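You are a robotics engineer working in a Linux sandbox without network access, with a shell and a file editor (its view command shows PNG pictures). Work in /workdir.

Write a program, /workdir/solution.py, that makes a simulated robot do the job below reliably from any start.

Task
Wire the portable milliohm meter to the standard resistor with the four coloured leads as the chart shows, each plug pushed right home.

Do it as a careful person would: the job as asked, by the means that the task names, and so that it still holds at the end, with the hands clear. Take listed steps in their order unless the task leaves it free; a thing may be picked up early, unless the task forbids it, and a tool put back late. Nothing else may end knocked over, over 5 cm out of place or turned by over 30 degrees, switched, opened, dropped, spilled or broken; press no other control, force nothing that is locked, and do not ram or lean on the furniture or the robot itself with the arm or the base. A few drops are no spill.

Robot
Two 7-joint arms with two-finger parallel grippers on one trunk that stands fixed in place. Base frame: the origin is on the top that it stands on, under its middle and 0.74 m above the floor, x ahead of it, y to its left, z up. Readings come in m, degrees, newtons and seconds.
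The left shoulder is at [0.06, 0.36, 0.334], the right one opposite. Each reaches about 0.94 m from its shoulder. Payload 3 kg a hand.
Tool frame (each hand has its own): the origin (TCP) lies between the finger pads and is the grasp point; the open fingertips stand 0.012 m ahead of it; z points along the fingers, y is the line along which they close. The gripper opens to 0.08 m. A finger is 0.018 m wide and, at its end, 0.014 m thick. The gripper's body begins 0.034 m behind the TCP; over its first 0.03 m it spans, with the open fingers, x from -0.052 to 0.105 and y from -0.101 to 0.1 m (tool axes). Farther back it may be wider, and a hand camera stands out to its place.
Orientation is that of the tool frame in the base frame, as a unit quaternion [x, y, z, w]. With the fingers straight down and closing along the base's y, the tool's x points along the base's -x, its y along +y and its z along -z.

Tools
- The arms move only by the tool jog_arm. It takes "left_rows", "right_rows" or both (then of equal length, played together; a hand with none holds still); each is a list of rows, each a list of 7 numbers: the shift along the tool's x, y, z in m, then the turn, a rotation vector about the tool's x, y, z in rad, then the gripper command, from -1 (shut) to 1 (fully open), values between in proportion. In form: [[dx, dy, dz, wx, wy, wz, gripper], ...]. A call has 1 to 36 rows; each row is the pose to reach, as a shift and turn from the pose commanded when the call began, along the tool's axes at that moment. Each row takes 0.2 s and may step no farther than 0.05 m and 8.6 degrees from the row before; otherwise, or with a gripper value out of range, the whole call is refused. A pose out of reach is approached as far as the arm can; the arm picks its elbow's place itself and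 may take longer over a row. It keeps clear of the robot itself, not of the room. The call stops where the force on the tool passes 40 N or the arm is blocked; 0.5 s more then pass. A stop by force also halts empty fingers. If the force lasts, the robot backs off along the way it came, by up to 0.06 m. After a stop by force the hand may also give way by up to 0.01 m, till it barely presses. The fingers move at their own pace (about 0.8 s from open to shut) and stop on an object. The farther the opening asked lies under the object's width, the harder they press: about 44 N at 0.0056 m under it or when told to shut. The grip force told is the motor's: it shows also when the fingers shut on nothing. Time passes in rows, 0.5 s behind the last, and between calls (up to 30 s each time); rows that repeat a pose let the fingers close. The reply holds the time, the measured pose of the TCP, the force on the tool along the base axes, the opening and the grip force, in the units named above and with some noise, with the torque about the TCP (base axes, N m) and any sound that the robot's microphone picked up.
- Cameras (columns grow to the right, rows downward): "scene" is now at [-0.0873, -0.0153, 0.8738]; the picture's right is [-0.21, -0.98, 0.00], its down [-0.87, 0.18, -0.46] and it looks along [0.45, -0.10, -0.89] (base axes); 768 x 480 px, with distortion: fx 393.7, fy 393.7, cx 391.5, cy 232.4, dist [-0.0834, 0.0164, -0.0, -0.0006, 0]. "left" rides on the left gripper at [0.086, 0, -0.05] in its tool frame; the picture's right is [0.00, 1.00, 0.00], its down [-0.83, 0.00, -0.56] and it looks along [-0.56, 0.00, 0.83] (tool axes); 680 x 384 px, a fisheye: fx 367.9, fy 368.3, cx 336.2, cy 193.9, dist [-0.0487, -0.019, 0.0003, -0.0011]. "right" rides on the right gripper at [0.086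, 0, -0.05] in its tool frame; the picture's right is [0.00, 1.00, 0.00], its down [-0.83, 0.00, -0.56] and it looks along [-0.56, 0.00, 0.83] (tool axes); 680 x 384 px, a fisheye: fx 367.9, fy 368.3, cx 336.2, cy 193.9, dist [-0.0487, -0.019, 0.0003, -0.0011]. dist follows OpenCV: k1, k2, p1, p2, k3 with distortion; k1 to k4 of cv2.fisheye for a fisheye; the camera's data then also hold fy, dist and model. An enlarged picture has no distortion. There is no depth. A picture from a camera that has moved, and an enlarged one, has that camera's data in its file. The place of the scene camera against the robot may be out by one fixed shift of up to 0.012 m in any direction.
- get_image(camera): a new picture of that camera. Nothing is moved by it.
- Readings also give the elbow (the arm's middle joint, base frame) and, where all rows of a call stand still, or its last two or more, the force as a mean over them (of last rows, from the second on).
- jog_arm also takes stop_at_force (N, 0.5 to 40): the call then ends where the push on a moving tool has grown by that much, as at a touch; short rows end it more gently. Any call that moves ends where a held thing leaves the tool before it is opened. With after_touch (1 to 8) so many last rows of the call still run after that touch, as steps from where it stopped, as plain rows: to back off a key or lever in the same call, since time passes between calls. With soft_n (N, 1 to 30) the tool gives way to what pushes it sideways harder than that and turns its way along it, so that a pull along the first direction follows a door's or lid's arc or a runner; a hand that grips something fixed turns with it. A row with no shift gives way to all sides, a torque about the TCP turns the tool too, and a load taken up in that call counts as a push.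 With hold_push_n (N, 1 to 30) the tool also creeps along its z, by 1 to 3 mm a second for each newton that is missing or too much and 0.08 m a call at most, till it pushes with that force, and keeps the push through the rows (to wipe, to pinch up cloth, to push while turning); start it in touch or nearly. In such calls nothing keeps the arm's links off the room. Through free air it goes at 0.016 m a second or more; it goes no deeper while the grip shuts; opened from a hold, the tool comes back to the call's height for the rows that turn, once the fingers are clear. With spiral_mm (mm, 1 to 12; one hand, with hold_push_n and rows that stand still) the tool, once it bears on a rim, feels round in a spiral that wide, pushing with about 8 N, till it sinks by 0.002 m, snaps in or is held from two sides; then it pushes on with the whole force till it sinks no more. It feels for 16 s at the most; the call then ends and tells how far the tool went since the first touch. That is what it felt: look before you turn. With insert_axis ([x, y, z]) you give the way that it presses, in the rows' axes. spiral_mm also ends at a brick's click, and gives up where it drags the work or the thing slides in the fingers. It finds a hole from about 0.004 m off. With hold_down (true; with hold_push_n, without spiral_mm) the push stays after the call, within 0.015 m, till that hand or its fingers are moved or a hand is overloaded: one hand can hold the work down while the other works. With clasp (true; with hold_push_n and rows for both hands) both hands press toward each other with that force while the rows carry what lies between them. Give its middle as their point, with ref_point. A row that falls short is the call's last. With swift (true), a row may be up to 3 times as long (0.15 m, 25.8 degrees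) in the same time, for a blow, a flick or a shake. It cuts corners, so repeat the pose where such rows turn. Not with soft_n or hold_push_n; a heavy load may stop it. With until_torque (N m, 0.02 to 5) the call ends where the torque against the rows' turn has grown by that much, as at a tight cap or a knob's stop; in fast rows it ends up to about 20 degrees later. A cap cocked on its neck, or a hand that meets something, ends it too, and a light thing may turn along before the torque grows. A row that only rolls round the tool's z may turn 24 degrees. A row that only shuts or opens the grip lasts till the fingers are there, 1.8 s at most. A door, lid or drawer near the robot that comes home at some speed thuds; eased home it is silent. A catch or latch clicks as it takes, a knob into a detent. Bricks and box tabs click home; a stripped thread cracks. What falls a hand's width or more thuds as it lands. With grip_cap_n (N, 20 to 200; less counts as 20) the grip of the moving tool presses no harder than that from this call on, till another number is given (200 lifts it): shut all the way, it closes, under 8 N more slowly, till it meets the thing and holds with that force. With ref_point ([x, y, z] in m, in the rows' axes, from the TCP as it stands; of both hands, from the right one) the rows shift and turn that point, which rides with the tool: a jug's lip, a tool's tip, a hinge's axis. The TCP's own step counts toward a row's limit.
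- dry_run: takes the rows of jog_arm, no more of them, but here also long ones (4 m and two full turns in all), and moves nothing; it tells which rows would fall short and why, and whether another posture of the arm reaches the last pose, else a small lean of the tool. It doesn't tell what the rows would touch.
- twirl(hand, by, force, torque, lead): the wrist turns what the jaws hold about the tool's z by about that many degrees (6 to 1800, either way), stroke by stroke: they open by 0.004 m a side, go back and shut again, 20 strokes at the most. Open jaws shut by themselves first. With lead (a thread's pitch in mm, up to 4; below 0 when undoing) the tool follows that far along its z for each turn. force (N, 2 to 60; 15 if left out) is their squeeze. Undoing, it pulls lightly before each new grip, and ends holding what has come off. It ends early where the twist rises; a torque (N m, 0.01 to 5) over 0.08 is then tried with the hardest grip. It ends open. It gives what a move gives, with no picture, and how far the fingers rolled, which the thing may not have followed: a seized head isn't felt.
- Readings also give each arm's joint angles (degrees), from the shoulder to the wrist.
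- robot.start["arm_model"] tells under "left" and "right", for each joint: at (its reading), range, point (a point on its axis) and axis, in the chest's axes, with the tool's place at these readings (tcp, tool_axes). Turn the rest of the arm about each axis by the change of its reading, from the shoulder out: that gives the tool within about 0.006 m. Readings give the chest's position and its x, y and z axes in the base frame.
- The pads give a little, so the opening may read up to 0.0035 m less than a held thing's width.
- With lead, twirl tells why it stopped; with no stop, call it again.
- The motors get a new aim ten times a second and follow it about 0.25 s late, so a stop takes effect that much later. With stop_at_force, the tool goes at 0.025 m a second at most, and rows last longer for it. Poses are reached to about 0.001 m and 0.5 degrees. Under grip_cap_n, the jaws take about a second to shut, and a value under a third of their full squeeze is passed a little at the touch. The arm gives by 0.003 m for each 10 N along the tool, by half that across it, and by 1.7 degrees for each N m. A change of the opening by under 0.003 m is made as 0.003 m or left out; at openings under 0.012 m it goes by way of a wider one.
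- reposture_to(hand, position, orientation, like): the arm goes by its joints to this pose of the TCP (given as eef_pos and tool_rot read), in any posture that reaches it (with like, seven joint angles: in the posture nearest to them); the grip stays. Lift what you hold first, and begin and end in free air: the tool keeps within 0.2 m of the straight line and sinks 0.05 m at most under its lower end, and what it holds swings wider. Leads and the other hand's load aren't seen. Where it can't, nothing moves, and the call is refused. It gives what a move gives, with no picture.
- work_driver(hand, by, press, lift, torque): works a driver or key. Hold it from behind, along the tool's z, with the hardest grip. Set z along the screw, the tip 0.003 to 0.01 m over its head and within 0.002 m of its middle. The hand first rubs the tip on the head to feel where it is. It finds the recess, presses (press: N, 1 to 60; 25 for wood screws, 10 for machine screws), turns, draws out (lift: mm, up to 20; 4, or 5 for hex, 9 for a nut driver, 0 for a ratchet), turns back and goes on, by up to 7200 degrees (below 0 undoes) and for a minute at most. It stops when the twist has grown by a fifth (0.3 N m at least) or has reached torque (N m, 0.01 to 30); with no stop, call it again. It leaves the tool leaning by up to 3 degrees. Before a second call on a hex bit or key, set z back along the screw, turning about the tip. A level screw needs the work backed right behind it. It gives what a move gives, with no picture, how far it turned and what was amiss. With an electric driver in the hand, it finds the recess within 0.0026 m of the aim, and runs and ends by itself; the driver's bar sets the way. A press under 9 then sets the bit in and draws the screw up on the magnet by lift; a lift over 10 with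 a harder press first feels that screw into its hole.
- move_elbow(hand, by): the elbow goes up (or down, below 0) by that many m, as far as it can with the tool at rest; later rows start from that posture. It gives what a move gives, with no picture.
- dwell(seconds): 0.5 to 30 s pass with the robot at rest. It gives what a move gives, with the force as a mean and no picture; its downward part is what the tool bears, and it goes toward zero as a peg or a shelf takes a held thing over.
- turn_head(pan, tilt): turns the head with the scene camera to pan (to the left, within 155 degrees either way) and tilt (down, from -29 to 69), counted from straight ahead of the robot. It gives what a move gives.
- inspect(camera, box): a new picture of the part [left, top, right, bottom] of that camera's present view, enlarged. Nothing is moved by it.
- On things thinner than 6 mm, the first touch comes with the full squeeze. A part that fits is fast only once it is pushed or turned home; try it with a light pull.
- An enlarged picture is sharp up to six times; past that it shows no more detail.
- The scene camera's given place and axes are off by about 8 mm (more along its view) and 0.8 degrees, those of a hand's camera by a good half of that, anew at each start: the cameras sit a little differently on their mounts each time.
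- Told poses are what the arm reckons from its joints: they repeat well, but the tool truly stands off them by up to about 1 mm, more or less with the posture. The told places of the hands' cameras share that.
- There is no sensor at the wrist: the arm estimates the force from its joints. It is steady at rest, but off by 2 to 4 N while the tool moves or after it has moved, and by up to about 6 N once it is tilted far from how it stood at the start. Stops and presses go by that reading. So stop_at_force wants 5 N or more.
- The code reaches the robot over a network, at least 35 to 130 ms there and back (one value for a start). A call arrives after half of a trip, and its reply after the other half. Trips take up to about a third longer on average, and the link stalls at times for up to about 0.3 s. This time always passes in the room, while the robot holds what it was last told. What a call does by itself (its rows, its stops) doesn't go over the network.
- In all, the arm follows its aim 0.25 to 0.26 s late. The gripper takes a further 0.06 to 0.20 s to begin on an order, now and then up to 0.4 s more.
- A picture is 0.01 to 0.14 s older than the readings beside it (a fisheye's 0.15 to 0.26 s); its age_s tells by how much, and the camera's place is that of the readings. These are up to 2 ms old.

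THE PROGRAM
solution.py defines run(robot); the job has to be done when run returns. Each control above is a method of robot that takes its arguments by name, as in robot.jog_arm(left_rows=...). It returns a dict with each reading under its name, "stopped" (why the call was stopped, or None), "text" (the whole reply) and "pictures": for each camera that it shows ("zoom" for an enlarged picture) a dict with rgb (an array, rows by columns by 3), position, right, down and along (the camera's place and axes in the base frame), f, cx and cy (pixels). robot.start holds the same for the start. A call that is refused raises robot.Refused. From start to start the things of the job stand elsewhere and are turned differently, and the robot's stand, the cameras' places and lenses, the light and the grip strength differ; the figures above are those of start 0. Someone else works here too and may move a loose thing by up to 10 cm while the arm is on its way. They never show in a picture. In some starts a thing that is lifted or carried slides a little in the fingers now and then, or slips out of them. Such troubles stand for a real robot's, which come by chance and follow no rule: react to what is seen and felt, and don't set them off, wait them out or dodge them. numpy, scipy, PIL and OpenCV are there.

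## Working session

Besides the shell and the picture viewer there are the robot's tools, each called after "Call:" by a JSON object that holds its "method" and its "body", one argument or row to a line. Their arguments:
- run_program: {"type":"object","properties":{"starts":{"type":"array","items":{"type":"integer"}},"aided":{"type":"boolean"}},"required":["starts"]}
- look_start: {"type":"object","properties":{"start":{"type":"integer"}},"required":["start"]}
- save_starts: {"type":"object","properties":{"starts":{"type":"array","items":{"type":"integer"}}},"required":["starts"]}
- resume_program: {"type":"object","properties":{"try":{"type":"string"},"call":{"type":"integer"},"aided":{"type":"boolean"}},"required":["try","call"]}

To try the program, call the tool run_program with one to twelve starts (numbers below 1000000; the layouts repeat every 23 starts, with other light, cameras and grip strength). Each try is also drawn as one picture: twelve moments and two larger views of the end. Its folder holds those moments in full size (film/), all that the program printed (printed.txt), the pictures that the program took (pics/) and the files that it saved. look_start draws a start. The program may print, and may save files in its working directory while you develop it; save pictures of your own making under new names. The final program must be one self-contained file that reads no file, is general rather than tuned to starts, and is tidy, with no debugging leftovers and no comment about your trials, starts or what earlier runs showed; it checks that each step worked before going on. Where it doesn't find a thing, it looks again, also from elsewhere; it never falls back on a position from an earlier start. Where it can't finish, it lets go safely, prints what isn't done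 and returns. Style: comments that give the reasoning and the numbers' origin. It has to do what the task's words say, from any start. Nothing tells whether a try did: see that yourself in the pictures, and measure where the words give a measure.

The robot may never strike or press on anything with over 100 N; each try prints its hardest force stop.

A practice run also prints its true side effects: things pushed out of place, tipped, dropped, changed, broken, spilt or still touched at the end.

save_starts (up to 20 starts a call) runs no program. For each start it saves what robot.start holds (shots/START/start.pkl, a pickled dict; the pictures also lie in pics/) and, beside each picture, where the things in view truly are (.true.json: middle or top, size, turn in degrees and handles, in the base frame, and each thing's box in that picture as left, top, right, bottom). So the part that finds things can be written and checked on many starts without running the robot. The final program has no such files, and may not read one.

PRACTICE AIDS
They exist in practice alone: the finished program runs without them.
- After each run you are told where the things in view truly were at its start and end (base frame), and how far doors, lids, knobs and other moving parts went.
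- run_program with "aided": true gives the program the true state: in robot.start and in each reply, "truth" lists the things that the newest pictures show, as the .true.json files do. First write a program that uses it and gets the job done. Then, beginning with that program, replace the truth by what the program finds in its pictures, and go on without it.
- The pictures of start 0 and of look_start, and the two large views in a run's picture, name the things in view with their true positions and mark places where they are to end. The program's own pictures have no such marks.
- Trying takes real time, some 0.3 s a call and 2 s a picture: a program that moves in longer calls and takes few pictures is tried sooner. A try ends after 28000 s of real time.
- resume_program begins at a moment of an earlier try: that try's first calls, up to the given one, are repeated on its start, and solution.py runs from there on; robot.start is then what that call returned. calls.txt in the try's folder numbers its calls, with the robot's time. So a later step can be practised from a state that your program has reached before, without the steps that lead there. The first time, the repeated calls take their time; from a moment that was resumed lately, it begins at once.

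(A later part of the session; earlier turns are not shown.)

```bash
cd /workdir && wc -l src/*.py && cat src/10_geometry.py src/20_sockets.py
```

```text
  112 src/10_geometry.py
  133 src/20_sockets.py
  269 src/30_plugs.py
  253 src/40_arms.py
   97 src/50_bench.py
   78 src/55_grasps.py
  527 src/60_job.py
 1469 total
import itertools

import cv2
import numpy as np
from scipy.optimize import least_squares
from scipy.spatial.transform import Rotation

UP = np.array([0.0, 0.0, 1.0])

# The chart: lead colour -> (socket of the meter, socket of the resistor).
CHART = {"red": ("I+", "C1"), "yellow": ("U+", "P1"), "green": ("U-", "P2"), "black": ("I-", "C2")}

# Sizes of the parts (m), measured in enlarged pictures. A panel's frame has its origin in the
# panel's middle, x toward the top of its lettering and y to the reader's left.
PANEL_HEIGHT = 0.068
BOARD_HEIGHT = 0.012
PANEL_HALF = {"meter": (0.070, 0.105), "resistor": (0.070, 0.075)}
SOCKETS = {
    "I+": ("meter", "red", (-0.035, 0.0675)),
    "U+": ("meter", "yellow", (-0.035, 0.0225)),
    "U-": ("meter", "green", (-0.035, -0.0225)),
    "I-": ("meter", "black", (-0.035, -0.0675)),
    "C1": ("resistor", "brass", (0.030, 0.040)),
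    "P1": ("resistor", "brass", (-0.028, 0.040)),
    "C2": ("resistor", "brass", (0.030, -0.040)),
    "P2": ("resistor", "brass", (-0.028, -0.040)),
}
COLLAR_RADIUS = 0.0093
COLLAR_HEIGHT = PANEL_HEIGHT + 0.0004


# ---------------------------------------------------------------------------- geometry

def unit(vector):
    vector = np.asarray(vector, float)
    return vector / np.linalg.norm(vector, axis=-1, keepdims=True)


def heading(yaw):
    """The level unit vector of a direction given in degrees from x toward y."""
    yaw = np.radians(yaw)
    return np.stack([np.cos(yaw), np.sin(yaw), np.zeros_like(yaw)], -1)


def yaw_of(vector):
    return float(np.degrees(np.arctan2(vector[1], vector[0])))


def wrap(angle, middle=0.0):
    return (angle - middle + 180.0) % 360.0 - 180.0 + middle


def turn2d(yaw):
    cos, sin, _ = heading(yaw)
    return np.array([[cos, -sin], [sin, cos]])


def on_panel(pose, local, height=COLLAR_HEIGHT):
    """Base-frame points of panel-frame points, for a panel at pose (x, y, yaw)."""
    flat = np.asarray(local) @ turn2d(pose[2]).T + pose[:2]
    return np.concatenate([flat, np.full(flat.shape[:-1] + (1,), height)], -1)


def ramp(value, low, high):
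    return np.clip((value - low) / (high - low), 0.0, 1.0)


def level_grid(middle, half, step, height, yaw=0.0):
    """A raster of points on a level plane: rows run along its x, columns along its y."""
    along_x, along_y = (np.arange(-round(h / step), round(h / step) + 1) * step for h in half)
    local = np.stack(np.meshgrid(along_x, along_y, indexing="ij"), -1)
    return on_panel(np.array([middle[0], middle[1], yaw]), local, height).astype(np.float32)


class View:
    """A picture with its camera. mount is that camera's error (shift, turn) in its own axes."""

    def __init__(self, picture, mount=np.zeros(6)):
        self.picture, self.mount = picture, mount
        self.rgb = np.asarray(picture["rgb"], np.float32)
        told = np.column_stack([picture["right"], picture["down"], picture["along"]])
        self.origin = np.asarray(picture["position"]) + told @ mount[:3]
        self.axes = told @ Rotation.from_rotvec(mount[3:]).as_matrix()
        self.focal = np.array([picture["f"], picture.get("fy", picture["f"])])
        self.centre = np.array([picture["cx"], picture["cy"]])
        self.size = np.array(self.rgb.shape[1::-1])
        self.colours = {}

    def project(self, points):
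        local = (np.asarray(points) - self.origin) @ self.axes
        flat = local[..., :2] / np.maximum(local[..., 2:], 1e-4)
        model, dist = self.picture.get("model"), self.picture.get("dist")
        if dist is not None:
            radius = np.maximum(np.hypot(flat[..., :1], flat[..., 1:]), 1e-9)
            if model == "fisheye":
                angle = np.arctan(radius)
                flat = flat * (angle / radius * np.polyval([*dist[::-1], 1.0], angle * angle))
            else:
                # The tangential terms come to less than a pixel.
                flat = flat * np.polyval([dist[4], dist[1], dist[0], 1.0], radius * radius)
        return flat * self.focal + self.centre

    def shows(self, points, margin=2):
        pixels = self.project(points)
        return np.all((pixels > margin) & (pixels < self.size - 1 - margin), -1)

    def sample(self, points, image=None):
        """The picture's (or image's) values at base-frame points; 0 outside the picture."""
        image = self.rgb if image is None else image
        pixels = np.clip(self.project(points), -9, 9999).astype(np.float32)
        values = cv2.remap(image, pixels.reshape(len(pixels), -1, 2), None, cv2.INTER_LINEAR)
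        return values.reshape(pixels.shape[:-1] + image.shape[2:])


# ---------------------------------------------------------------------------- sockets

SPOKES = heading(np.arange(0.0, 360.0, 7.5))


def peak_offset(profiles):
    """Sub-sample place of each row's maximum, by a parabola through its three top values."""
    rows = np.arange(len(profiles))
    top = np.clip(profiles.argmax(1), 1, profiles.shape[1] - 2)
    before, at, after = (profiles[rows, top + k] for k in (-1, 0, 1))
    return top + np.clip(0.5 * (before - after) / np.minimum(before - 2 * at + after, -1e-9), -1, 1)


def fit_collar(view, guess):
    """Fits a circle to a collar's outer edge. Gives its middle and the share of the edge seen."""
    step = 0.0002
    radii = COLLAR_RADIUS + np.arange(-12, 13) * step
    middle = np.array([guess[0], guess[1], COLLAR_HEIGHT])
    for _ in range(2):
        colours = view.sample(middle + SPOKES[:, None] * radii[:, None])
        contrast = unit(np.median(colours[:, -1] - colours[:, 0], 0) + 1e-6)
        edge = (peak_offset(np.gradient(colours @ contrast, axis=1)) - 12) * step
        terms = np.column_stack([SPOKES[:, :2], np.ones(len(SPOKES))])
        weight = np.ones(len(SPOKES))
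        for _ in range(6):
            fit = np.linalg.lstsq(terms * weight[:, None], edge * weight, rcond=None)[0]
            miss = np.abs(edge - terms @ fit)
            weight = 1.0 / (1.0 + (miss / 0.0004) ** 2)
        middle[:2] += fit[:2]
    return middle, float(np.mean(miss < 0.0005)) * (abs(fit[2]) < 0.001)


def collar_kind(ring, panel):
    """Names a collar from its colour against that of the panel round it."""
    red, green, blue = ring / (panel + 1.0)
    if red + green > 2.7 or (red > 1.25 * blue and green > 1.1 * blue and blue > 0.85):
        return "brass"
    if red > 1.3 * green:
        return "red"
    if green > 1.15 * red:
        return "green"
    return "yellow" if green > 1.15 * blue else "black"


def find_collars(view, middle, half):
    """All free socket collars within a level window, as (middle, kind)."""
    step = 0.001
    grid = level_grid(middle, half, step, COLLAR_HEIGHT)
    plan = view.sample(grid)
    radius = np.hypot(*np.mgrid[-14:15, -14:15]) * step
    zones = []
    # A collar is an even ring from 5 to 9.3 mm, on an even panel, round a middle of another colour.
    for inner, outer in ((0.0, 0.004), (0.006, 0.0083), (0.0108, 0.0128)):
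        kernel = ((radius >= inner) & (radius <= outer)).astype(np.float32)
        kernel /= kernel.sum()
        mean = cv2.filter2D(plan, -1, kernel)
        zones.append((mean, (cv2.filter2D(plan * plan, -1, kernel) - mean * mean).sum(2)))
    (core, _), (ring, ring_spread), (panel, panel_spread) = zones
    contrast = np.minimum(((ring - panel) ** 2).sum(2), 6.0 * ((ring - core) ** 2).sum(2))
    score = contrast / (ring_spread + panel_spread + 100.0)
    collars = []
    for row, col in np.argwhere((score > 1.2) & (score == cv2.dilate(score, np.ones((15, 15))))):
        place, seen = fit_collar(view, grid[row, col])
        if seen > 0.7:
            collars.append((place, collar_kind(ring[row, col], panel[row, col])))
    return collars


def is_bare(view, place):
    """Whether the collar at place shows neither plug nor cord: it is of one colour all round, and
    so is the panel next to it. Shadows come to 0.18 at most, a black plug on brass to 0.36."""
    radii = np.add.outer((0.007, 0.0115), (-0.0006, 0.0, 0.0006))
    rings = np.log(view.sample(place + np.multiply.outer(radii, SPOKES)).mean(1) + 15.0)
    odd = rings - np.median(rings, 1, keepdims=True)
    shade = odd.mean(2, keepdims=True)
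    return np.sum(np.hypot(np.linalg.norm(odd - shade, axis=2), 0.5 * shade[..., 0]) > 0.25) < 3


def panel_poses(collars, names, yaw=0.0):
    """All poses of a panel that put these of its sockets on collars. A single one leaves the yaw as given."""
    layout = np.array([SOCKETS[name][2] for name in names])
    poses = []
    for (first, _), (last, _) in itertools.product(collars, repeat=2):
        if len(names) > 1:
            yaw = wrap(yaw_of(last - first) - yaw_of(layout[-1] - layout[0]))
        pose = np.array([*((first + last)[:2] - turn2d(yaw) @ (layout[0] + layout[-1])) / 2, yaw])
        nearest = [min(collars, key=lambda collar: np.linalg.norm(collar[0] - place))
                   for place in on_panel(pose, layout)]
        misses = np.linalg.norm([place for place, _ in nearest] - on_panel(pose, layout), axis=1)
        # Glare may bleach the colour of one collar in four.
        alike = np.mean([kind == SOCKETS[name][1] for (_, kind), name in zip(nearest, names)])
        if misses.max() < 0.005 and alike >= 0.75:
            poses.append(pose)
    return poses


def find_panel(view, collars, panel):
    """The pose of a panel all of whose four sockets are among the collars, or None."""
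    names = [name for name in SOCKETS if SOCKETS[name][0] == panel]

    def lettering(pose):
        # The resistor's sockets fit both ways round; each label stands 20 mm above its socket.
        labels = on_panel(pose, np.add([SOCKETS[name][2] for name in names], (0.020, 0.0)))
        return sum(view.sample(level_grid(label, (0.007, 0.010), 0.001, PANEL_HEIGHT, pose[2])).std()
                   for label in labels)

    return max(panel_poses(collars, names), key=lettering, default=None)


def calibrate(sightings, panels):
    """Solves for a hand camera's mounting error and the panels' poses from (picture, socket, pixel).

    The sockets stand still while the hand turns over them, so what seems to move is that error.
    """
    def unpack(values):
        return values[:6], dict(zip(panels, values[6:].reshape(-1, 3)))

    def misses(values):
        mount, poses = unpack(values)
        # Priors from the stated mounting errors (about 5 mm, more along the view, and half a
        # degree); a sighting is good to 0.5 mm, as the arm's own reckoning is.
        out = [mount[:3] / (0.0035, 0.0035, 0.006), mount[3:] / 0.006]
        for picture, names, pixels in sightings:
            view = View({**picture, "rgb": np.zeros((1, 1, 3))}, mount)
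            places = np.array([on_panel(poses[SOCKETS[n][0]], SOCKETS[n][2]) for n in names])
            metres = np.linalg.norm(places - view.origin, axis=1, keepdims=True) / view.focal
            out.append(((view.project(places) - pixels) * metres / 0.0005).ravel())
        return np.concatenate(out)

    start = np.concatenate([np.zeros(6), *panels.values()])
    return unpack(least_squares(misses, start, loss="soft_l1", f_scale=2.0, x_scale="jac").x)
```

```bash
cd /workdir && cat src/30_plugs.py
```

```text
# ---------------------------------------------------------------------------- plugs

# A plug (m): a square body with rounded edges, the pin ahead of it, a boot and the cord behind.
BODY_HALF_LENGTH = 0.015
BODY_HALF_WIDTH = 0.006
BODY_ROUNDING = 0.002
PIN_LENGTH = 0.016
PIN_RADIUS = 0.002
PIN_REACH = BODY_HALF_LENGTH + PIN_LENGTH
# The boot's two rims: their radii, and their heights over the collar with the plug right home.
BOOT_RADII = (0.0031, 0.0046)
BOOT_HEIGHTS = (0.0406, 0.030)
# Openings as they read on a plug held by its flats and on a cord; the pads give 1 to 2 mm.
NARROWEST_FLAT, WIDEST_FLAT = 0.0098, 0.0125
THINNEST_CORD, THICKEST_CORD = 0.001, 0.005
# Where its outline is checked, from the body's middle: along the boot, the body and the pin.
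STATIONS = np.concatenate([np.linspace(-0.024, -0.018, 4), np.linspace(-0.012, 0.012, 11),
                           np.linspace(0.019, 0.029, 8)])


def likeness(rgb, colour):
    """From 0 to 1, how much pixels look like a lead of that colour, or like the blue bench.

    Each ramp lies between the lead's own values and those of its nearest look-alike: yellow for
    red, the wooden board for yellow, the shaded bench for green and black.
    """
    red, green, blue = np.moveaxis(rgb, -1, 0)
    top = np.maximum(np.maximum(red, green), blue) + 3.0
    if colour == "red":
        return ramp((red - np.maximum(green, blue)) / top, 0.25, 0.45)
    if colour == "yellow":
        return ramp((np.minimum(red, green) - blue) / top, 0.30, 0.43)
    if colour == "green":
        return ramp((green - np.maximum(red, blue)) / top, 0.10, 0.26)
    bluish = (blue - red) / top
    if colour == "blue":
        return ramp(bluish, 0.30, 0.40)
    # How blue the bench comes out depends on the camera: 0.5 to 0.6.
    bench = np.median(np.append(bluish[bluish > 0.4], 0.5))
    tint = (np.maximum(red, green) - np.minimum(np.minimum(red, green), blue)) / top
    return ramp(bench - bluish, 0.08, 0.24) * ramp(tint, 0.42, 0.26) * ramp(top, 140.0, 105.0) * (top > 3.0)


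def colour_map(view, colour):
    if colour not in view.colours:
        view.colours[colour] = likeness(cv2.GaussianBlur(view.rgb, (0, 0), 0.6), colour).astype(np.float32)
    return view.colours[colour]


class Plug:
    """A plug's pose: the middle of its body, and axes (toward the pin, sideways, upward)."""

    def __init__(self, colour, middle, axes, score=0.0):
        self.colour, self.middle, self.axes, self.score = colour, np.asarray(middle, float), axes, score
        self.axis = axes[:, 0]
        self.tip = self.middle + PIN_REACH * self.axis

    def out_of(self, origin, axes):
        """This plug, given in a frame with that origin and those axes, in the frame round it."""
        return Plug(self.colour, origin + axes @ self.middle, axes @ self.axes, self.score)

    def into(self, origin, axes):
        return self.out_of(-origin @ axes, axes.T)

    def on_edge(self):
        """This plug rolled onto an edge, as a twisted cord may hold it."""
        roll = Rotation.from_euler("x", 45.0, degrees=True).as_matrix()
        return Plug(self.colour, self.middle, self.axes @ roll, self.score)


class Cord(Plug):
    """A straight piece of cord, given as a plug that would lie in its place."""


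def level_axes(axis):
    """Axes with the first along axis and the second level."""
    side = unit(np.cross(UP, axis) + [0.0, 1e-9, 0.0])
    return np.column_stack([axis, side, np.cross(axis, side)])


def stencil(along, across):
    return np.array(list(itertools.product(along, across))) / 1000.0


# Where a plug's colour has to be, and where not, in mm along and across it from the body's middle.
BODY_MARKS = stencil((-13, -9, -4, 0, 4, 9, 13), (-4, 0, 4))
BOOT_MARKS = stencil((-18, -20, -22, -25, -28), (0,))
FLANK_MARKS = stencil((-12, -6, 0, 6, 12), (-11, -8.5, 8.5, 11))
NECK_MARKS = stencil((-20, -24), (-9, -6, 6, 9))
FRONT_MARKS = stencil((19, 22, 26), (-4, 0, 4))
CORD_MARKS = stencil(range(-15, 16, 3), (0,))


def shares(view, colour, middles, axes, *stencils):
    """For each stencil, laid on these middles and directions: how much of it shows that colour."""
    frames = np.stack([axes, unit(np.cross(axes, middles - view.origin))], 1)
    return [view.sample(middles[:, None] + marks @ frames, colour_map(view, colour)).mean(1) for marks in stencils]


def plug_score(view, colour, middles, axes):
    """From 0 to 1, how well plugs with these middles and directions match the picture."""
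    body, boot, flank, neck, front = shares(view, colour, middles, axes,
                                            BODY_MARKS, BOOT_MARKS, FLANK_MARKS, NECK_MARKS, FRONT_MARKS)
    score = body ** 2 * (0.3 + 0.7 * boot) * (1.0 - flank) * (1.0 - 0.6 * neck) * (1.0 - 0.7 * front)
    if colour == "black":
        # In dim light a pin passes for black as well, but it is still the brighter end.
        pin, boot = (view.sample(middles[:, None] + way * BOOT_MARKS[:, :1] * axes[:, None])[..., 0].mean(1)
                     for way in (-1, 1))
        score *= ramp(pin / (boot + 1.0), 0.5, 1.1)
    return score


def distinct(found):
    """The likely ones among finds, best first and each once. A cord across a plug halves its score."""
    plugs = []
    for plug in sorted(found, key=lambda plug: -plug.score):
        if plug.score > 0.3 and all(np.linalg.norm(plug.middle - other.middle) > 0.011 for other in plugs):
            plugs.append(plug)
    return plugs


def spot_plugs(view, colour, middle, half, height=BODY_HALF_WIDTH):
    """Plug-shaped blobs within a level window, best first, placed as if they lay at that height."""
    step = 0.0015
    grid = level_grid(middle, half, step, height)
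    mask = (view.sample(grid, colour_map(view, colour)) > 0.5).astype(np.uint8)
    depth = cv2.GaussianBlur(cv2.distanceTransform(mask, cv2.DIST_L2, 5), (0, 0), 1.0) * step
    # A cord is 2 mm deep, a plug's body 6 mm, and more where it lies nearer to the camera.
    cores = (depth > 0.0037) & (depth < 0.014) & (depth == cv2.dilate(depth, np.ones((11, 11))))
    seeds = []
    for seed in grid[cores].astype(float):
        if all(np.linalg.norm(seed - other) > 0.007 for other in seeds):
            seeds.append(seed)
    tries = np.array(list(itertools.product(np.arange(0, 360, 10), np.arange(-12, 13, 3) / 1000.0)))
    axes = heading(tries[:, 0])
    found = []
    for seed in seeds:
        middles = seed + axes * tries[:, 1:]
        scores = plug_score(view, colour, middles, axes)
        best = scores.argmax()
        found.append(Plug(colour, middles[best], level_axes(axes[best]), float(scores[best])))
    return distinct(found)


def outline(plug, view):
    """The sides of boot, body and pin, and the body's front, as that view shows them. Each entry is
    a point from the body's middle and its outward direction."""
    sight = unit(plug.middle - view.origin)
    across = unit(np.cross(plug.axis, sight))
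    ahead, toward = np.cross(sight, across), np.cross(plug.axis, across)
    inner = BODY_HALF_WIDTH - BODY_ROUNDING
    half_width = inner * np.abs(across @ plug.axes).sum() + BODY_ROUNDING
    widths = np.interp(STATIONS, (-0.025, -0.015, -0.014, 0.015, 0.016),
                       (*BOOT_RADII, half_width, half_width, PIN_RADIUS))
    sides = [(station * plug.axis + width * normal, normal)
             for normal in (across, -across) for station, width in zip(STATIONS, widths)]
    edge = ((BODY_HALF_LENGTH - BODY_ROUNDING) * plug.axis + inner * np.sign(ahead @ toward) * toward
            + BODY_ROUNDING * ahead)
    front = [(edge + offset * across, ahead) for offset in np.linspace(-0.0036, 0.0036, 7)]
    return np.array(sides), np.array(front)


def crispness(view, points, steps):
    """From 0 to 1, how sharp an edge lies between the points a step before and behind these."""
    change = np.linalg.norm(view.sample(points + steps) - view.sample(points - steps), axis=-1)
    return change / (change + 20.0)


def edge_contrast(view, colour, points, normals, bare=False):
    """Up to 1, how well an outline (the last axis but one) follows an edge. Half of it is for any
    crisp step, half for the lead's colour ending there. On bare metal that colour counts against
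    it, since a cord is just as thick as the pin; not so black, which the pin mirrors."""
    steps = normals[..., None, :] * np.linspace(0.00025, 0.0014, 4)[:, None]
    within, without = (view.sample(points[..., None, :] + way * steps, colour_map(view, colour)).mean(-1)
                       for way in (-1, 1))
    coloured = np.where(bare, -0.5 * within * (colour != "black"), within - without)
    return 0.5 * (coloured + crispness(view, points, steps[..., 0, :])).mean(-1)


def pin_shows(view, plug):
    """Whether both sides of the pin show in their places: true fits come to 0.5 and more, misfits to 0.44."""
    points, normals = outline(plug, view)[0].swapaxes(0, 1)
    sides = crispness(view, plug.middle + points, 0.0003 * normals).reshape(2, -1)
    return sides[:, STATIONS > BODY_HALF_LENGTH].mean(1).min() > 0.47


def fit_plug(view, plug, normal, reach, turn):
    """Slides (within reach) and turns (within turn, degrees) the plug in the plane square to
    normal until its outline fits the view. Its score is then the contrast of that outline."""
    across = np.cross(normal, plug.axis)
    on_pin = np.tile(STATIONS > BODY_HALF_LENGTH, 2)
    middle, axes = plug.middle, plug.axes
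    for span, angle in ((reach, turn), (reach / 5, turn / 5)):
        sides, front = outline(Plug(plug.colour, middle, axes), view)
        turns = Rotation.from_rotvec(np.radians(np.linspace(-angle, angle, 21))[:, None] * normal).as_matrix()
        shifts = np.linspace(-span, span, 21)[:, None] * across
        points, normals = np.einsum("tij,pkj->ktpi", turns, sides)
        contrast = edge_contrast(view, plug.colour, middle + shifts[:, None, None] + points, normals, on_pin)
        shift, turned = np.unravel_index(contrast.argmax(), contrast.shape)
        middle, axes = middle + shifts[shift], turns[turned] @ axes
        points, normals = np.einsum("ij,pkj->kpi", turns[turned], front)
        slides = np.linspace(-span, span, 41)[:, None] * axes[:, 0]
        ending = edge_contrast(view, plug.colour, middle + slides[:, None] + points, normals)
        if ending.max() > 0.25:
            middle = middle + slides[ending.argmax()]
    return Plug(plug.colour, middle, axes, float(contrast.max()))


def locate_plugs(views, colour, middle, half):
    """The plugs that two or more views agree on, best first. Where the lines of sight meet tells a
    plug's height, and rules out look-alikes on the floor or on the hand itself."""
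    plugs = []
    heights = np.arange(-0.004, PANEL_HEIGHT + 0.02, 0.002)[:, None]
    for view in views:
        for blob in spot_plugs(view, colour, middle, half):
            sight = blob.middle - view.origin
            middles = view.origin + sight * (heights - view.origin[2]) / sight[2]
            scores = np.sort([plug_score(other, colour, middles, np.broadcast_to(blob.axis, middles.shape))
                              for other in views], 0)
            total = scores.sum(0)
            weights = np.maximum(total - 0.9 * total.max(), 0.0) + 1e-9
            agreement = float(np.sqrt(scores[-2:, total.argmax()].prod()))
            plugs.append(Plug(colour, np.average(middles, 0, weights), blob.axes, agreement))
    return distinct(plugs)


def vivid(view):
    """The view with the colours of thin things raised: a cord three pixels wide takes on the bench's."""
    detail = view.rgb - cv2.medianBlur(view.rgb.astype(np.uint8), 11)
    rgb = np.clip(view.rgb + 0.6 * (detail - detail.mean(2, keepdims=True)), 1, 255)
    return View({**view.picture, "rgb": rgb}, view.mount)


def locate_cords(views, colour, middle, half):
    """Straight pieces of a cord, about 3 cm apart, that most of the views show lying on the bench top."""
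    views = [vivid(view) for view in views]
    grid = level_grid(middle, half, 0.0015, PIN_RADIUS)
    # Blurred by 3 mm, a cord comes to about 0.5 and a plug's body to nearly 1.
    seen = cv2.GaussianBlur(np.median([view.sample(grid, colour_map(view, colour)) for view in views], 0), (0, 0), 2.0)
    axes = heading(np.arange(0.0, 180.0, 6.0))
    cords = []
    for seed in grid[(seen > 0.2) & (seen < 0.85) & (seen == cv2.dilate(seen, np.ones((21, 21))))]:
        middles = np.broadcast_to(seed, axes.shape)
        # Bare bench on both sides leaves room for the fingers, and rules out the furniture's dark edges.
        line, bench = np.median([shares(view, colour, middles, axes, CORD_MARKS)
                                 + shares(view, "blue", middles, axes, FLANK_MARKS) for view in views], 0)
        scores = line - 4.0 * (1.0 - bench)
        cords.append(Cord(colour, (*seed[:2], BODY_HALF_WIDTH), level_axes(axes[scores.argmax()]), float(scores.max())))
    return distinct(cords)


def gap_under(view, colour, socket):
    """How far the plug in that socket stands off home, in a view from the side; None if none shows.

    It goes by the two rims of the boot, which stand clear of any cord on the panel."""
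    toward = unit((view.origin - socket) * (1, 1, 0))
    across = np.cross(UP, toward)
    body = socket + 0.018 * UP + BODY_MARKS @ np.array([UP, across])
    if view.sample(body, colour_map(view, colour)).mean() < 0.5:
        return None
    gaps = np.arange(-0.0015, 0.012, 0.0001)
    score = 1.0
    for height, radius in zip(BOOT_HEIGHTS, BOOT_RADII):
        rims = (socket + radius * toward + (height + gaps)[:, None, None] * UP
                + np.linspace(-0.9, 0.9, 15)[:, None] * radius * across)
        score = score * crispness(view, rims, 0.0002 * UP).mean(1)
    return float(gaps[score.argmax()])
```

```bash
cd /workdir && cat src/40_arms.py src/50_bench.py
```

```text
# ---------------------------------------------------------------------------- arms

# A hand's pose is (x, y, z, yaw, tilt): the TCP, the direction toward which the hand leans, and
# by how many degrees. The fingers always close along a level line. With a tilt above 0 the
# camera is on the upper side.
DOWN = np.diag([-1.0, 1.0, -1.0])
CAMERA_PLACE = np.array([0.086, 0.0, -0.05])
CAMERA_SIGHT = unit([-0.56, 0.0, 0.83])
CAMERA_DOWN_TILT = 34.0
FULL_OPENING = 0.08
# A little under the limits of a row, since the commanded pose is known only as it is measured.
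ROW_STEP = 0.045
ROW_TURN = 8.0
# 22 rows turn by under 180 degrees, where a rotation vector is still unambiguous.
CALL_ROWS = 22
# Within this distance of its shoulder, and this high, a swinging hand passes short of the chart.
SWING_RADIUS, SWING_HEIGHT = 0.50, 0.27
# Wrist to shoulder (m): the elbow meets its stops at 0.21 and 0.72.
LEAST_STRETCH, EASY_STRETCH, MOST_STRETCH = 0.222, 0.29, 0.69


def block(xs, ys, zs):
    """Points at most 15 mm apart that fill a box."""
    ticks = [np.linspace(low, high, 2 + int((high - low) / 0.015)) for low, high in (xs, ys, zs)]
    return np.array(list(itertools.product(*ticks)))


# The hand's bulk in the tool frame: the fingers opened for a plug, the gripper's body, the box
# behind it, the camera and the wrist.
HULL = np.concatenate([
    block((-0.008, 0.008), (-0.026, 0.026), (-0.034, 0.011)),
    block((-0.022, 0.022), (-0.101, 0.101), (-0.107, -0.035)),
    block((-0.052, -0.022), (-0.030, 0.030), (-0.082, -0.046)),
    block((0.022, 0.0965), (-0.025, 0.025), (-0.083, -0.0503)),
    block((-0.050, 0.050), (-0.050, 0.050), (-0.140, -0.110)),
    block((-0.070, 0.070), (-0.060, 0.060), (-0.260, -0.140))])


def tool_axes(pose):
    return Rotation.from_euler("ZY", pose[3:], degrees=True).as_matrix() @ DOWN


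def pose_with(local, place, yaw, tilt):
    """The hand pose that puts the tool-frame point local at place."""
    pose = np.array([0.0, 0.0, 0.0, yaw, tilt])
    pose[:3] = place - tool_axes(pose) @ local
    return pose


def viewpoint(target, distance, yaw, tilt):
    """The hand pose whose camera looks at target from that distance."""
    return pose_with(CAMERA_PLACE + distance * CAMERA_SIGHT, np.asarray(target), yaw, tilt)


def shifted(pose, shift):
    return pose + np.append(shift, (0.0, 0.0))


def drawn_back(pose, distance):
    return shifted(pose, -distance * tool_axes(pose)[:, 2])


class Setback(Exception):
    """A step did not work; the caller may put things right and try again."""


class Arm:
    """One arm with its gripper and camera. Both arms share one dict of the latest readings."""

    def __init__(self, robot, readings, side):
        self.robot, self.readings, self.side = robot, readings, side
        self.sign = 1.0 if side == "left" else -1.0
        chest = np.array(readings["chest position"])
        bases = {hand: chest + robot.start["arm_model"][hand]["point"][0] for hand in ("left", "right")}
        self.base = bases[side]
        # What of the robot stands on the bench: the arms' feet and the head's mast, with their radii.
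        self.columns = [(bases["left"], 0.09), (bases["right"], 0.09), (chest, 0.05)]
        self.mount = np.zeros(6)
        self.opening = FULL_OPENING
        self.lens = robot.start["pictures"][side]
        self.heard_snap = False
        self.settled = False

    def reading(self, name):
        return np.array(self.readings[f"{self.side}_{name}"], float)

    def pose(self):
        """The measured pose. The last joint tells which whole turn its yaw is in."""
        place = self.reading("eef_pos")
        axes = Rotation.from_quat(self.reading("tool_rot")).as_matrix()
        yaw = wrap(yaw_of(axes[:, 1]) - 90.0,
                   yaw_of(place - self.base) + self.sign * self.reading("joint angles")[6])
        return np.array([*place, yaw, np.degrees(np.arctan2(-axes[:, 2] @ heading(yaw), -axes[2, 2]))])

    def is_at(self, goal):
        miss = self.pose() - goal
        # After a hard push, an arm that is stretched far ends its next move up to 10 mm short.
        return np.linalg.norm(miss[:3]) < 0.014 and np.abs(wrap(miss[3:])).max() < 4.0

    def easy_yaw(self, place, yaw):
        """That direction, in the whole turn nearest the middle of the last joint's range (-45)."""
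        return wrap(yaw, yaw_of(place - self.base) - 45.0 * self.sign)

    def stretch(self, pose):
        """How far the wrist is from the shoulder in that pose, with the elbow up. The lengths
        are the arm model's: TCP to last joint, its offset from the wrist, and the upper arm."""
        fingers = tool_axes(pose)[:, 2]
        joint = pose[:3] - 0.207 * fingers - self.base
        to_elbow = 0.32 * UP - joint
        return np.linalg.norm(joint + 0.088 * unit(to_elbow - (to_elbow @ fingers) * fingers))

    def is_cramped(self, pose):
        """Whether the hand would meet one of the columns. From 0.2 m up, the shoulders jut out."""
        points = pose[:3] + HULL @ tool_axes(pose).T
        return any(np.any(np.hypot(*(points - place).T[:2]) < radius + 0.05 * (points[:, 2] > 0.2))
                   for place, radius in self.columns)

    def bearing(self, pose):
        """The direction from the shoulder to the last joint."""
        return yaw_of(pose[:3] - 0.207 * tool_axes(pose)[:, 2] - self.base)

    def can_take(self, pose):
        # Down at the bench, the wrist meets its stops once the fingers point 35 degrees outward.
        outward = tool_axes(pose)[:, 2] @ heading(self.bearing(pose))
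        # More than 0.1 m past the robot's middle, the forearm comes too near the other arm.
        return (outward < 0.58 and self.sign * pose[1] > -0.1
                and LEAST_STRETCH < self.stretch(pose) < MOST_STRETCH and not self.is_cramped(pose))

    def roomy(self, pose):
        """That pose, moved until the elbow is well off its stop and the hand clear of the robot."""
        while self.stretch(pose) < EASY_STRETCH:
            pose = shifted(pose, 0.01 * heading(yaw_of(pose[:3] - self.base)))
        while self.is_cramped(pose):
            pose = shifted(pose, (0.01, 0.0, 0.0))
        return pose

    def path(self, goals, step=ROW_STEP, turn=ROW_TURN):
        poses = [self.pose()]
        for goal in goals:
            change = goal - poses[-1]
            count = max(1.0, np.linalg.norm(change[:3]) / step, np.linalg.norm(change[3:]) / turn)
            poses += list(np.linspace(poses[-1], goal, int(np.ceil(count)) + 1)[1:])
        return poses[1:]

    def rows(self, poses):
        place = self.reading("eef_pos")
        axes = Rotation.from_quat(self.reading("tool_rot")).as_matrix()
        return [np.concatenate([(pose[:3] - place) @ axes,
                                Rotation.from_matrix(axes.T @ tool_axes(pose)).as_rotvec()])
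                for pose in poses]

    def arguments(self, rows):
        grip = 2.0 * self.opening / FULL_OPENING - 1.0
        return {f"{self.side}_rows": [[*map(float, row), grip] for row in rows]}

    def jog(self, rows, **options):
        reply = self.robot.jog_arm(**self.arguments(rows), **options)
        self.readings.update(reply)
        self.heard_snap |= "snap" in reply["text"]
        self.settled = False
        return reply

    def settle(self):
        """A picture is a quarter of a second old, so one taken right after a move is off by up to 4 mm."""
        if not self.settled:
            self.readings.update(self.robot.dwell(seconds=0.5))
        self.settled = True

    def raise_elbow(self):
        """Over many rows the elbow wanders aside, until the shoulder meets its stop."""
        if abs((self.reading("elbow") - self.base) @ heading(self.bearing(self.pose()) + 90.0)) > 0.17:
            self.readings.update(self.robot.move_elbow(hand=self.side, by=0.2))
            self.settled = False

    def reaches(self, *goals):
        poses = self.path(goals, 4 * ROW_STEP, 4 * ROW_TURN)
        return "every row is in reach" in self.robot.dry_run(**self.arguments(self.rows(poses)))["text"]

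    def move(self, *goals, step=ROW_STEP):
        """Goes through free air by way of the goals, and checks that it has arrived."""
        poses = self.path(goals, step)
        for part in np.array_split(poses, -(-len(poses) // CALL_ROWS)):
            if np.linalg.norm(self.rows(part[:1])[0] / ([0.05] * 3 + [0.15] * 3), np.inf) > 1.0:
                break
            stopped = self.jog(self.rows(part))["stopped"]
            if stopped:
                raise Setback(f"the {self.side} arm {stopped}")
        if not self.is_at(goals[-1]):
            self.settle()
        if not self.is_at(goals[-1]):
            raise Setback(f"the {self.side} arm fell short of its goal")

    def drawn_in(self, pose):
        reach = max(np.hypot(*(part[:3] - self.base)[:2]) for part in (pose, drawn_back(pose, 0.207)))
        return self.roomy(shifted(pose, max(SWING_HEIGHT - pose[2], 0.0) * UP
                                  - max(reach - SWING_RADIUS, 0.0) * heading(self.bearing(pose))))

    def swing(self, goal):
        """Takes the empty hand from one high pose to another by its joints, with the elbow on top.
        The hand goes in an arc, so it is drawn in for that; one of over 90 degrees takes two calls."""
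        start, end = self.drawn_in(self.pose()), self.drawn_in(goal)
        if not self.is_at(start):
            self.move(start)
        stops = [end]
        if abs(self.bearing(end) - self.bearing(start)) > 90.0:
            ahead = self.base + 0.36 * heading((self.bearing(end) + self.bearing(start)) / 2)
            stops.insert(0, np.array([*ahead, (start[3] + end[3]) / 2, 0.0]))
        for stop in stops:
            bearing = self.bearing(stop)
            posture = [-self.sign * bearing, 0.0, 0.0, 135.0, 0.0, 80.0, self.sign * (stop[3] - bearing)]
            try:
                self.readings.update(self.robot.reposture_to(
                    hand=self.side, position=stop[:3].tolist(), like=[float(angle) for angle in posture],
                    orientation=Rotation.from_matrix(tool_axes(stop)).as_quat().tolist()))
                self.settled = False
            except self.robot.Refused:
                self.move(stop)
            if self.readings["stopped"]:
                raise Setback(f"the {self.side} arm {self.readings['stopped']}")
        if not self.is_at(goal):
            self.move(goal)

    def feel(self, goal, force, step=0.005):
        """Goes slowly toward goal; tells whether it touched something on the way."""
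        return bool(self.jog(self.rows(self.path([goal], step)), stop_at_force=force)["stopped"])

    def grip(self, opening):
        """Opens or shuts the fingers where they are; gives the opening that they reach."""
        self.opening = opening
        self.jog(np.zeros((2, 6)))
        return float(self.reading("width"))

    def look(self, points=None, margin=0.0):
        """A picture from the hand's camera; enlarged, if points (with a margin in m) are given."""
        self.settle()
        if points is None:
            return View(self.robot.get_image(camera=self.side)["pictures"][self.side], self.mount)
        axes = Rotation.from_quat(self.reading("tool_rot")).as_matrix()
        along = axes @ CAMERA_SIGHT
        wide = View({**self.lens, "position": self.reading("eef_pos") + axes @ CAMERA_PLACE,
                     "right": axes[:, 1], "down": np.cross(along, axes[:, 1]), "along": along}, self.mount)
        return View(enlarge(self.robot, self.side, wide, points, margin), self.mount)


def enlarge(robot, camera, wide, points, margin):
    """The enlarged picture of that part of the wide view which holds the points and a margin."""
    corners = margin * np.concatenate([wide.axes.T[:2], -wide.axes.T[:2]])
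    pixels = wide.project(np.reshape(points, (-1, 1, 3)) + corners).reshape(-1, 2)
    low = np.clip(pixels.min(0), 0, wide.size - 40)
    high = np.clip(pixels.max(0), low + 40, wide.size)
    return robot.inspect(camera=camera, box=[int(v) for v in (*low, *high)])["pictures"]["zoom"]


# ---------------------------------------------------------------------------- bench

# The rest of the kit in the frame of the meter as it was laid out: the board under it, and the
# chart that leans back from the board's far edge.
BOARD_MIDDLE, BOARD_HALF = (0.055, -0.090), (0.160, 0.220)
CHART_MIDDLE, CHART_HALF, CHART_HEIGHT = (0.320, -0.020), (0.097, 0.240), 0.265
SEATED_TOP = PANEL_HEIGHT + 0.042
# With the TCP this high, a held plug passes over the arches of the cords that are plugged in.
TRAVEL_HEIGHT = 0.21


class Bench:
    """What stands where on the bench, and which sockets have their plugs."""

    def __init__(self, panels):
        self.panels = dict(panels)
        self.kit = panels["meter"]
        self.seated = set()

    def socket(self, name):
        return on_panel(self.panels[SOCKETS[name][0]], SOCKETS[name][2])

    def middle(self):
        return np.mean([self.socket(name) for name in SOCKETS], 0)

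    def free(self, names):
        return [name for name in names if name not in self.seated]

    def follow(self, view, panel):
        """Takes over a panel's new pose, if the view shows its free sockets more than 3 mm off."""
        names = self.free(name for name in SOCKETS if SOCKETS[name][0] == panel)
        if not names:
            return

        def shift(pose):
            return max(np.linalg.norm(on_panel(pose, SOCKETS[name][2]) - self.socket(name)) for name in names)

        before = self.panels[panel]
        collars = [collar for collar in find_collars(view, before, (0.15, 0.19)) if is_bare(view, collar[0])]
        pose = min(panel_poses(collars, names, before[2]), key=shift, default=before)
        if shift(pose) > 0.003:
            self.panels[panel] = pose

    def sockets_seen(self, view, middle, reach):
        """The sockets round middle that the view shows in their places, each with how far off it seems."""
        return {name: place - self.socket(name) for place, _ in find_collars(view, middle, (reach, reach))
                for name in SOCKETS if np.linalg.norm(place - self.socket(name)) < 0.008}

    def bare_sockets(self, view, panel):
        return {name for name, offset in self.sockets_seen(view, self.panels[panel], 0.1).items()
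                if is_bare(view, self.socket(name) + offset)}

    def beside_board(self, sign, distance):
        """The y of a line that far from the board's left (sign 1) or right edge; 0 gives its middle."""
        return on_panel(self.kit, BOARD_MIDDLE)[1] + sign * (BOARD_HALF[1] + distance)

    def height(self, points, margin=0.0, loose=()):
        """The top of whatever stands within margin of these points; loose are plugs lying about."""
        def local(pose):
            return (points[..., :2] - pose[:2]) @ turn2d(pose[2])

        def within(flat, half):
            return np.all(np.abs(flat) < np.add(half, margin), -1)

        on_chart = local(self.kit) - CHART_MIDDLE
        slope = ramp(on_chart[..., 0] + margin, -CHART_HALF[0], CHART_HALF[0] - 0.01)
        tops = [BOARD_HEIGHT * within(local(self.kit) - BOARD_MIDDLE, BOARD_HALF),
                CHART_HEIGHT * slope * within(on_chart, CHART_HALF)]
        tops += [PANEL_HEIGHT * within(local(pose), PANEL_HALF[name]) for name, pose in self.panels.items()]
        tops += [SEATED_TOP * within(points[..., :2] - self.socket(name)[:2], BODY_HALF_WIDTH)
                 for name in self.seated]
        tops += [(plug.middle[2] + BODY_HALF_WIDTH)
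                 * within(local([*plug.middle[:2], yaw_of(plug.axis)]), (BODY_HALF_LENGTH, BODY_HALF_WIDTH))
                 for plug in loose]
        return np.max(tops, 0)

    def clearance(self, pose, margin, loose=()):
        """How far the hand could sink from that pose."""
        points = pose[:3] + HULL @ tool_axes(pose).T
        return float(np.min(points[:, 2] - self.height(points, margin, loose)))

    def holds(self, pose):
        """Whether the hand stays this side of the chart's back; machines stand behind the bench."""
        return np.max(pose[0] + HULL @ tool_axes(pose)[0]) < on_panel(self.kit, CHART_MIDDLE)[0] + CHART_HALF[0] + 0.05

    def aloft(self, arm, pose):
        """The pose over this one in which the hand is free to travel."""
        pose = arm.roomy(shifted(pose, max(TRAVEL_HEIGHT - pose[2], 0.0) * UP))
        return shifted(pose, max(0.03 - self.clearance(pose, 0.02), 0.0) * UP)

    def travel(self, arm, *goals):
        """Lifts the hand and takes it over the goals in turn."""
        poses = [arm.pose(), *arm.path(goals, 3 * ROW_STEP, 3 * ROW_TURN)]
        arm.move(*[self.aloft(arm, pose) for pose in poses])
        arm.raise_elbow()
```

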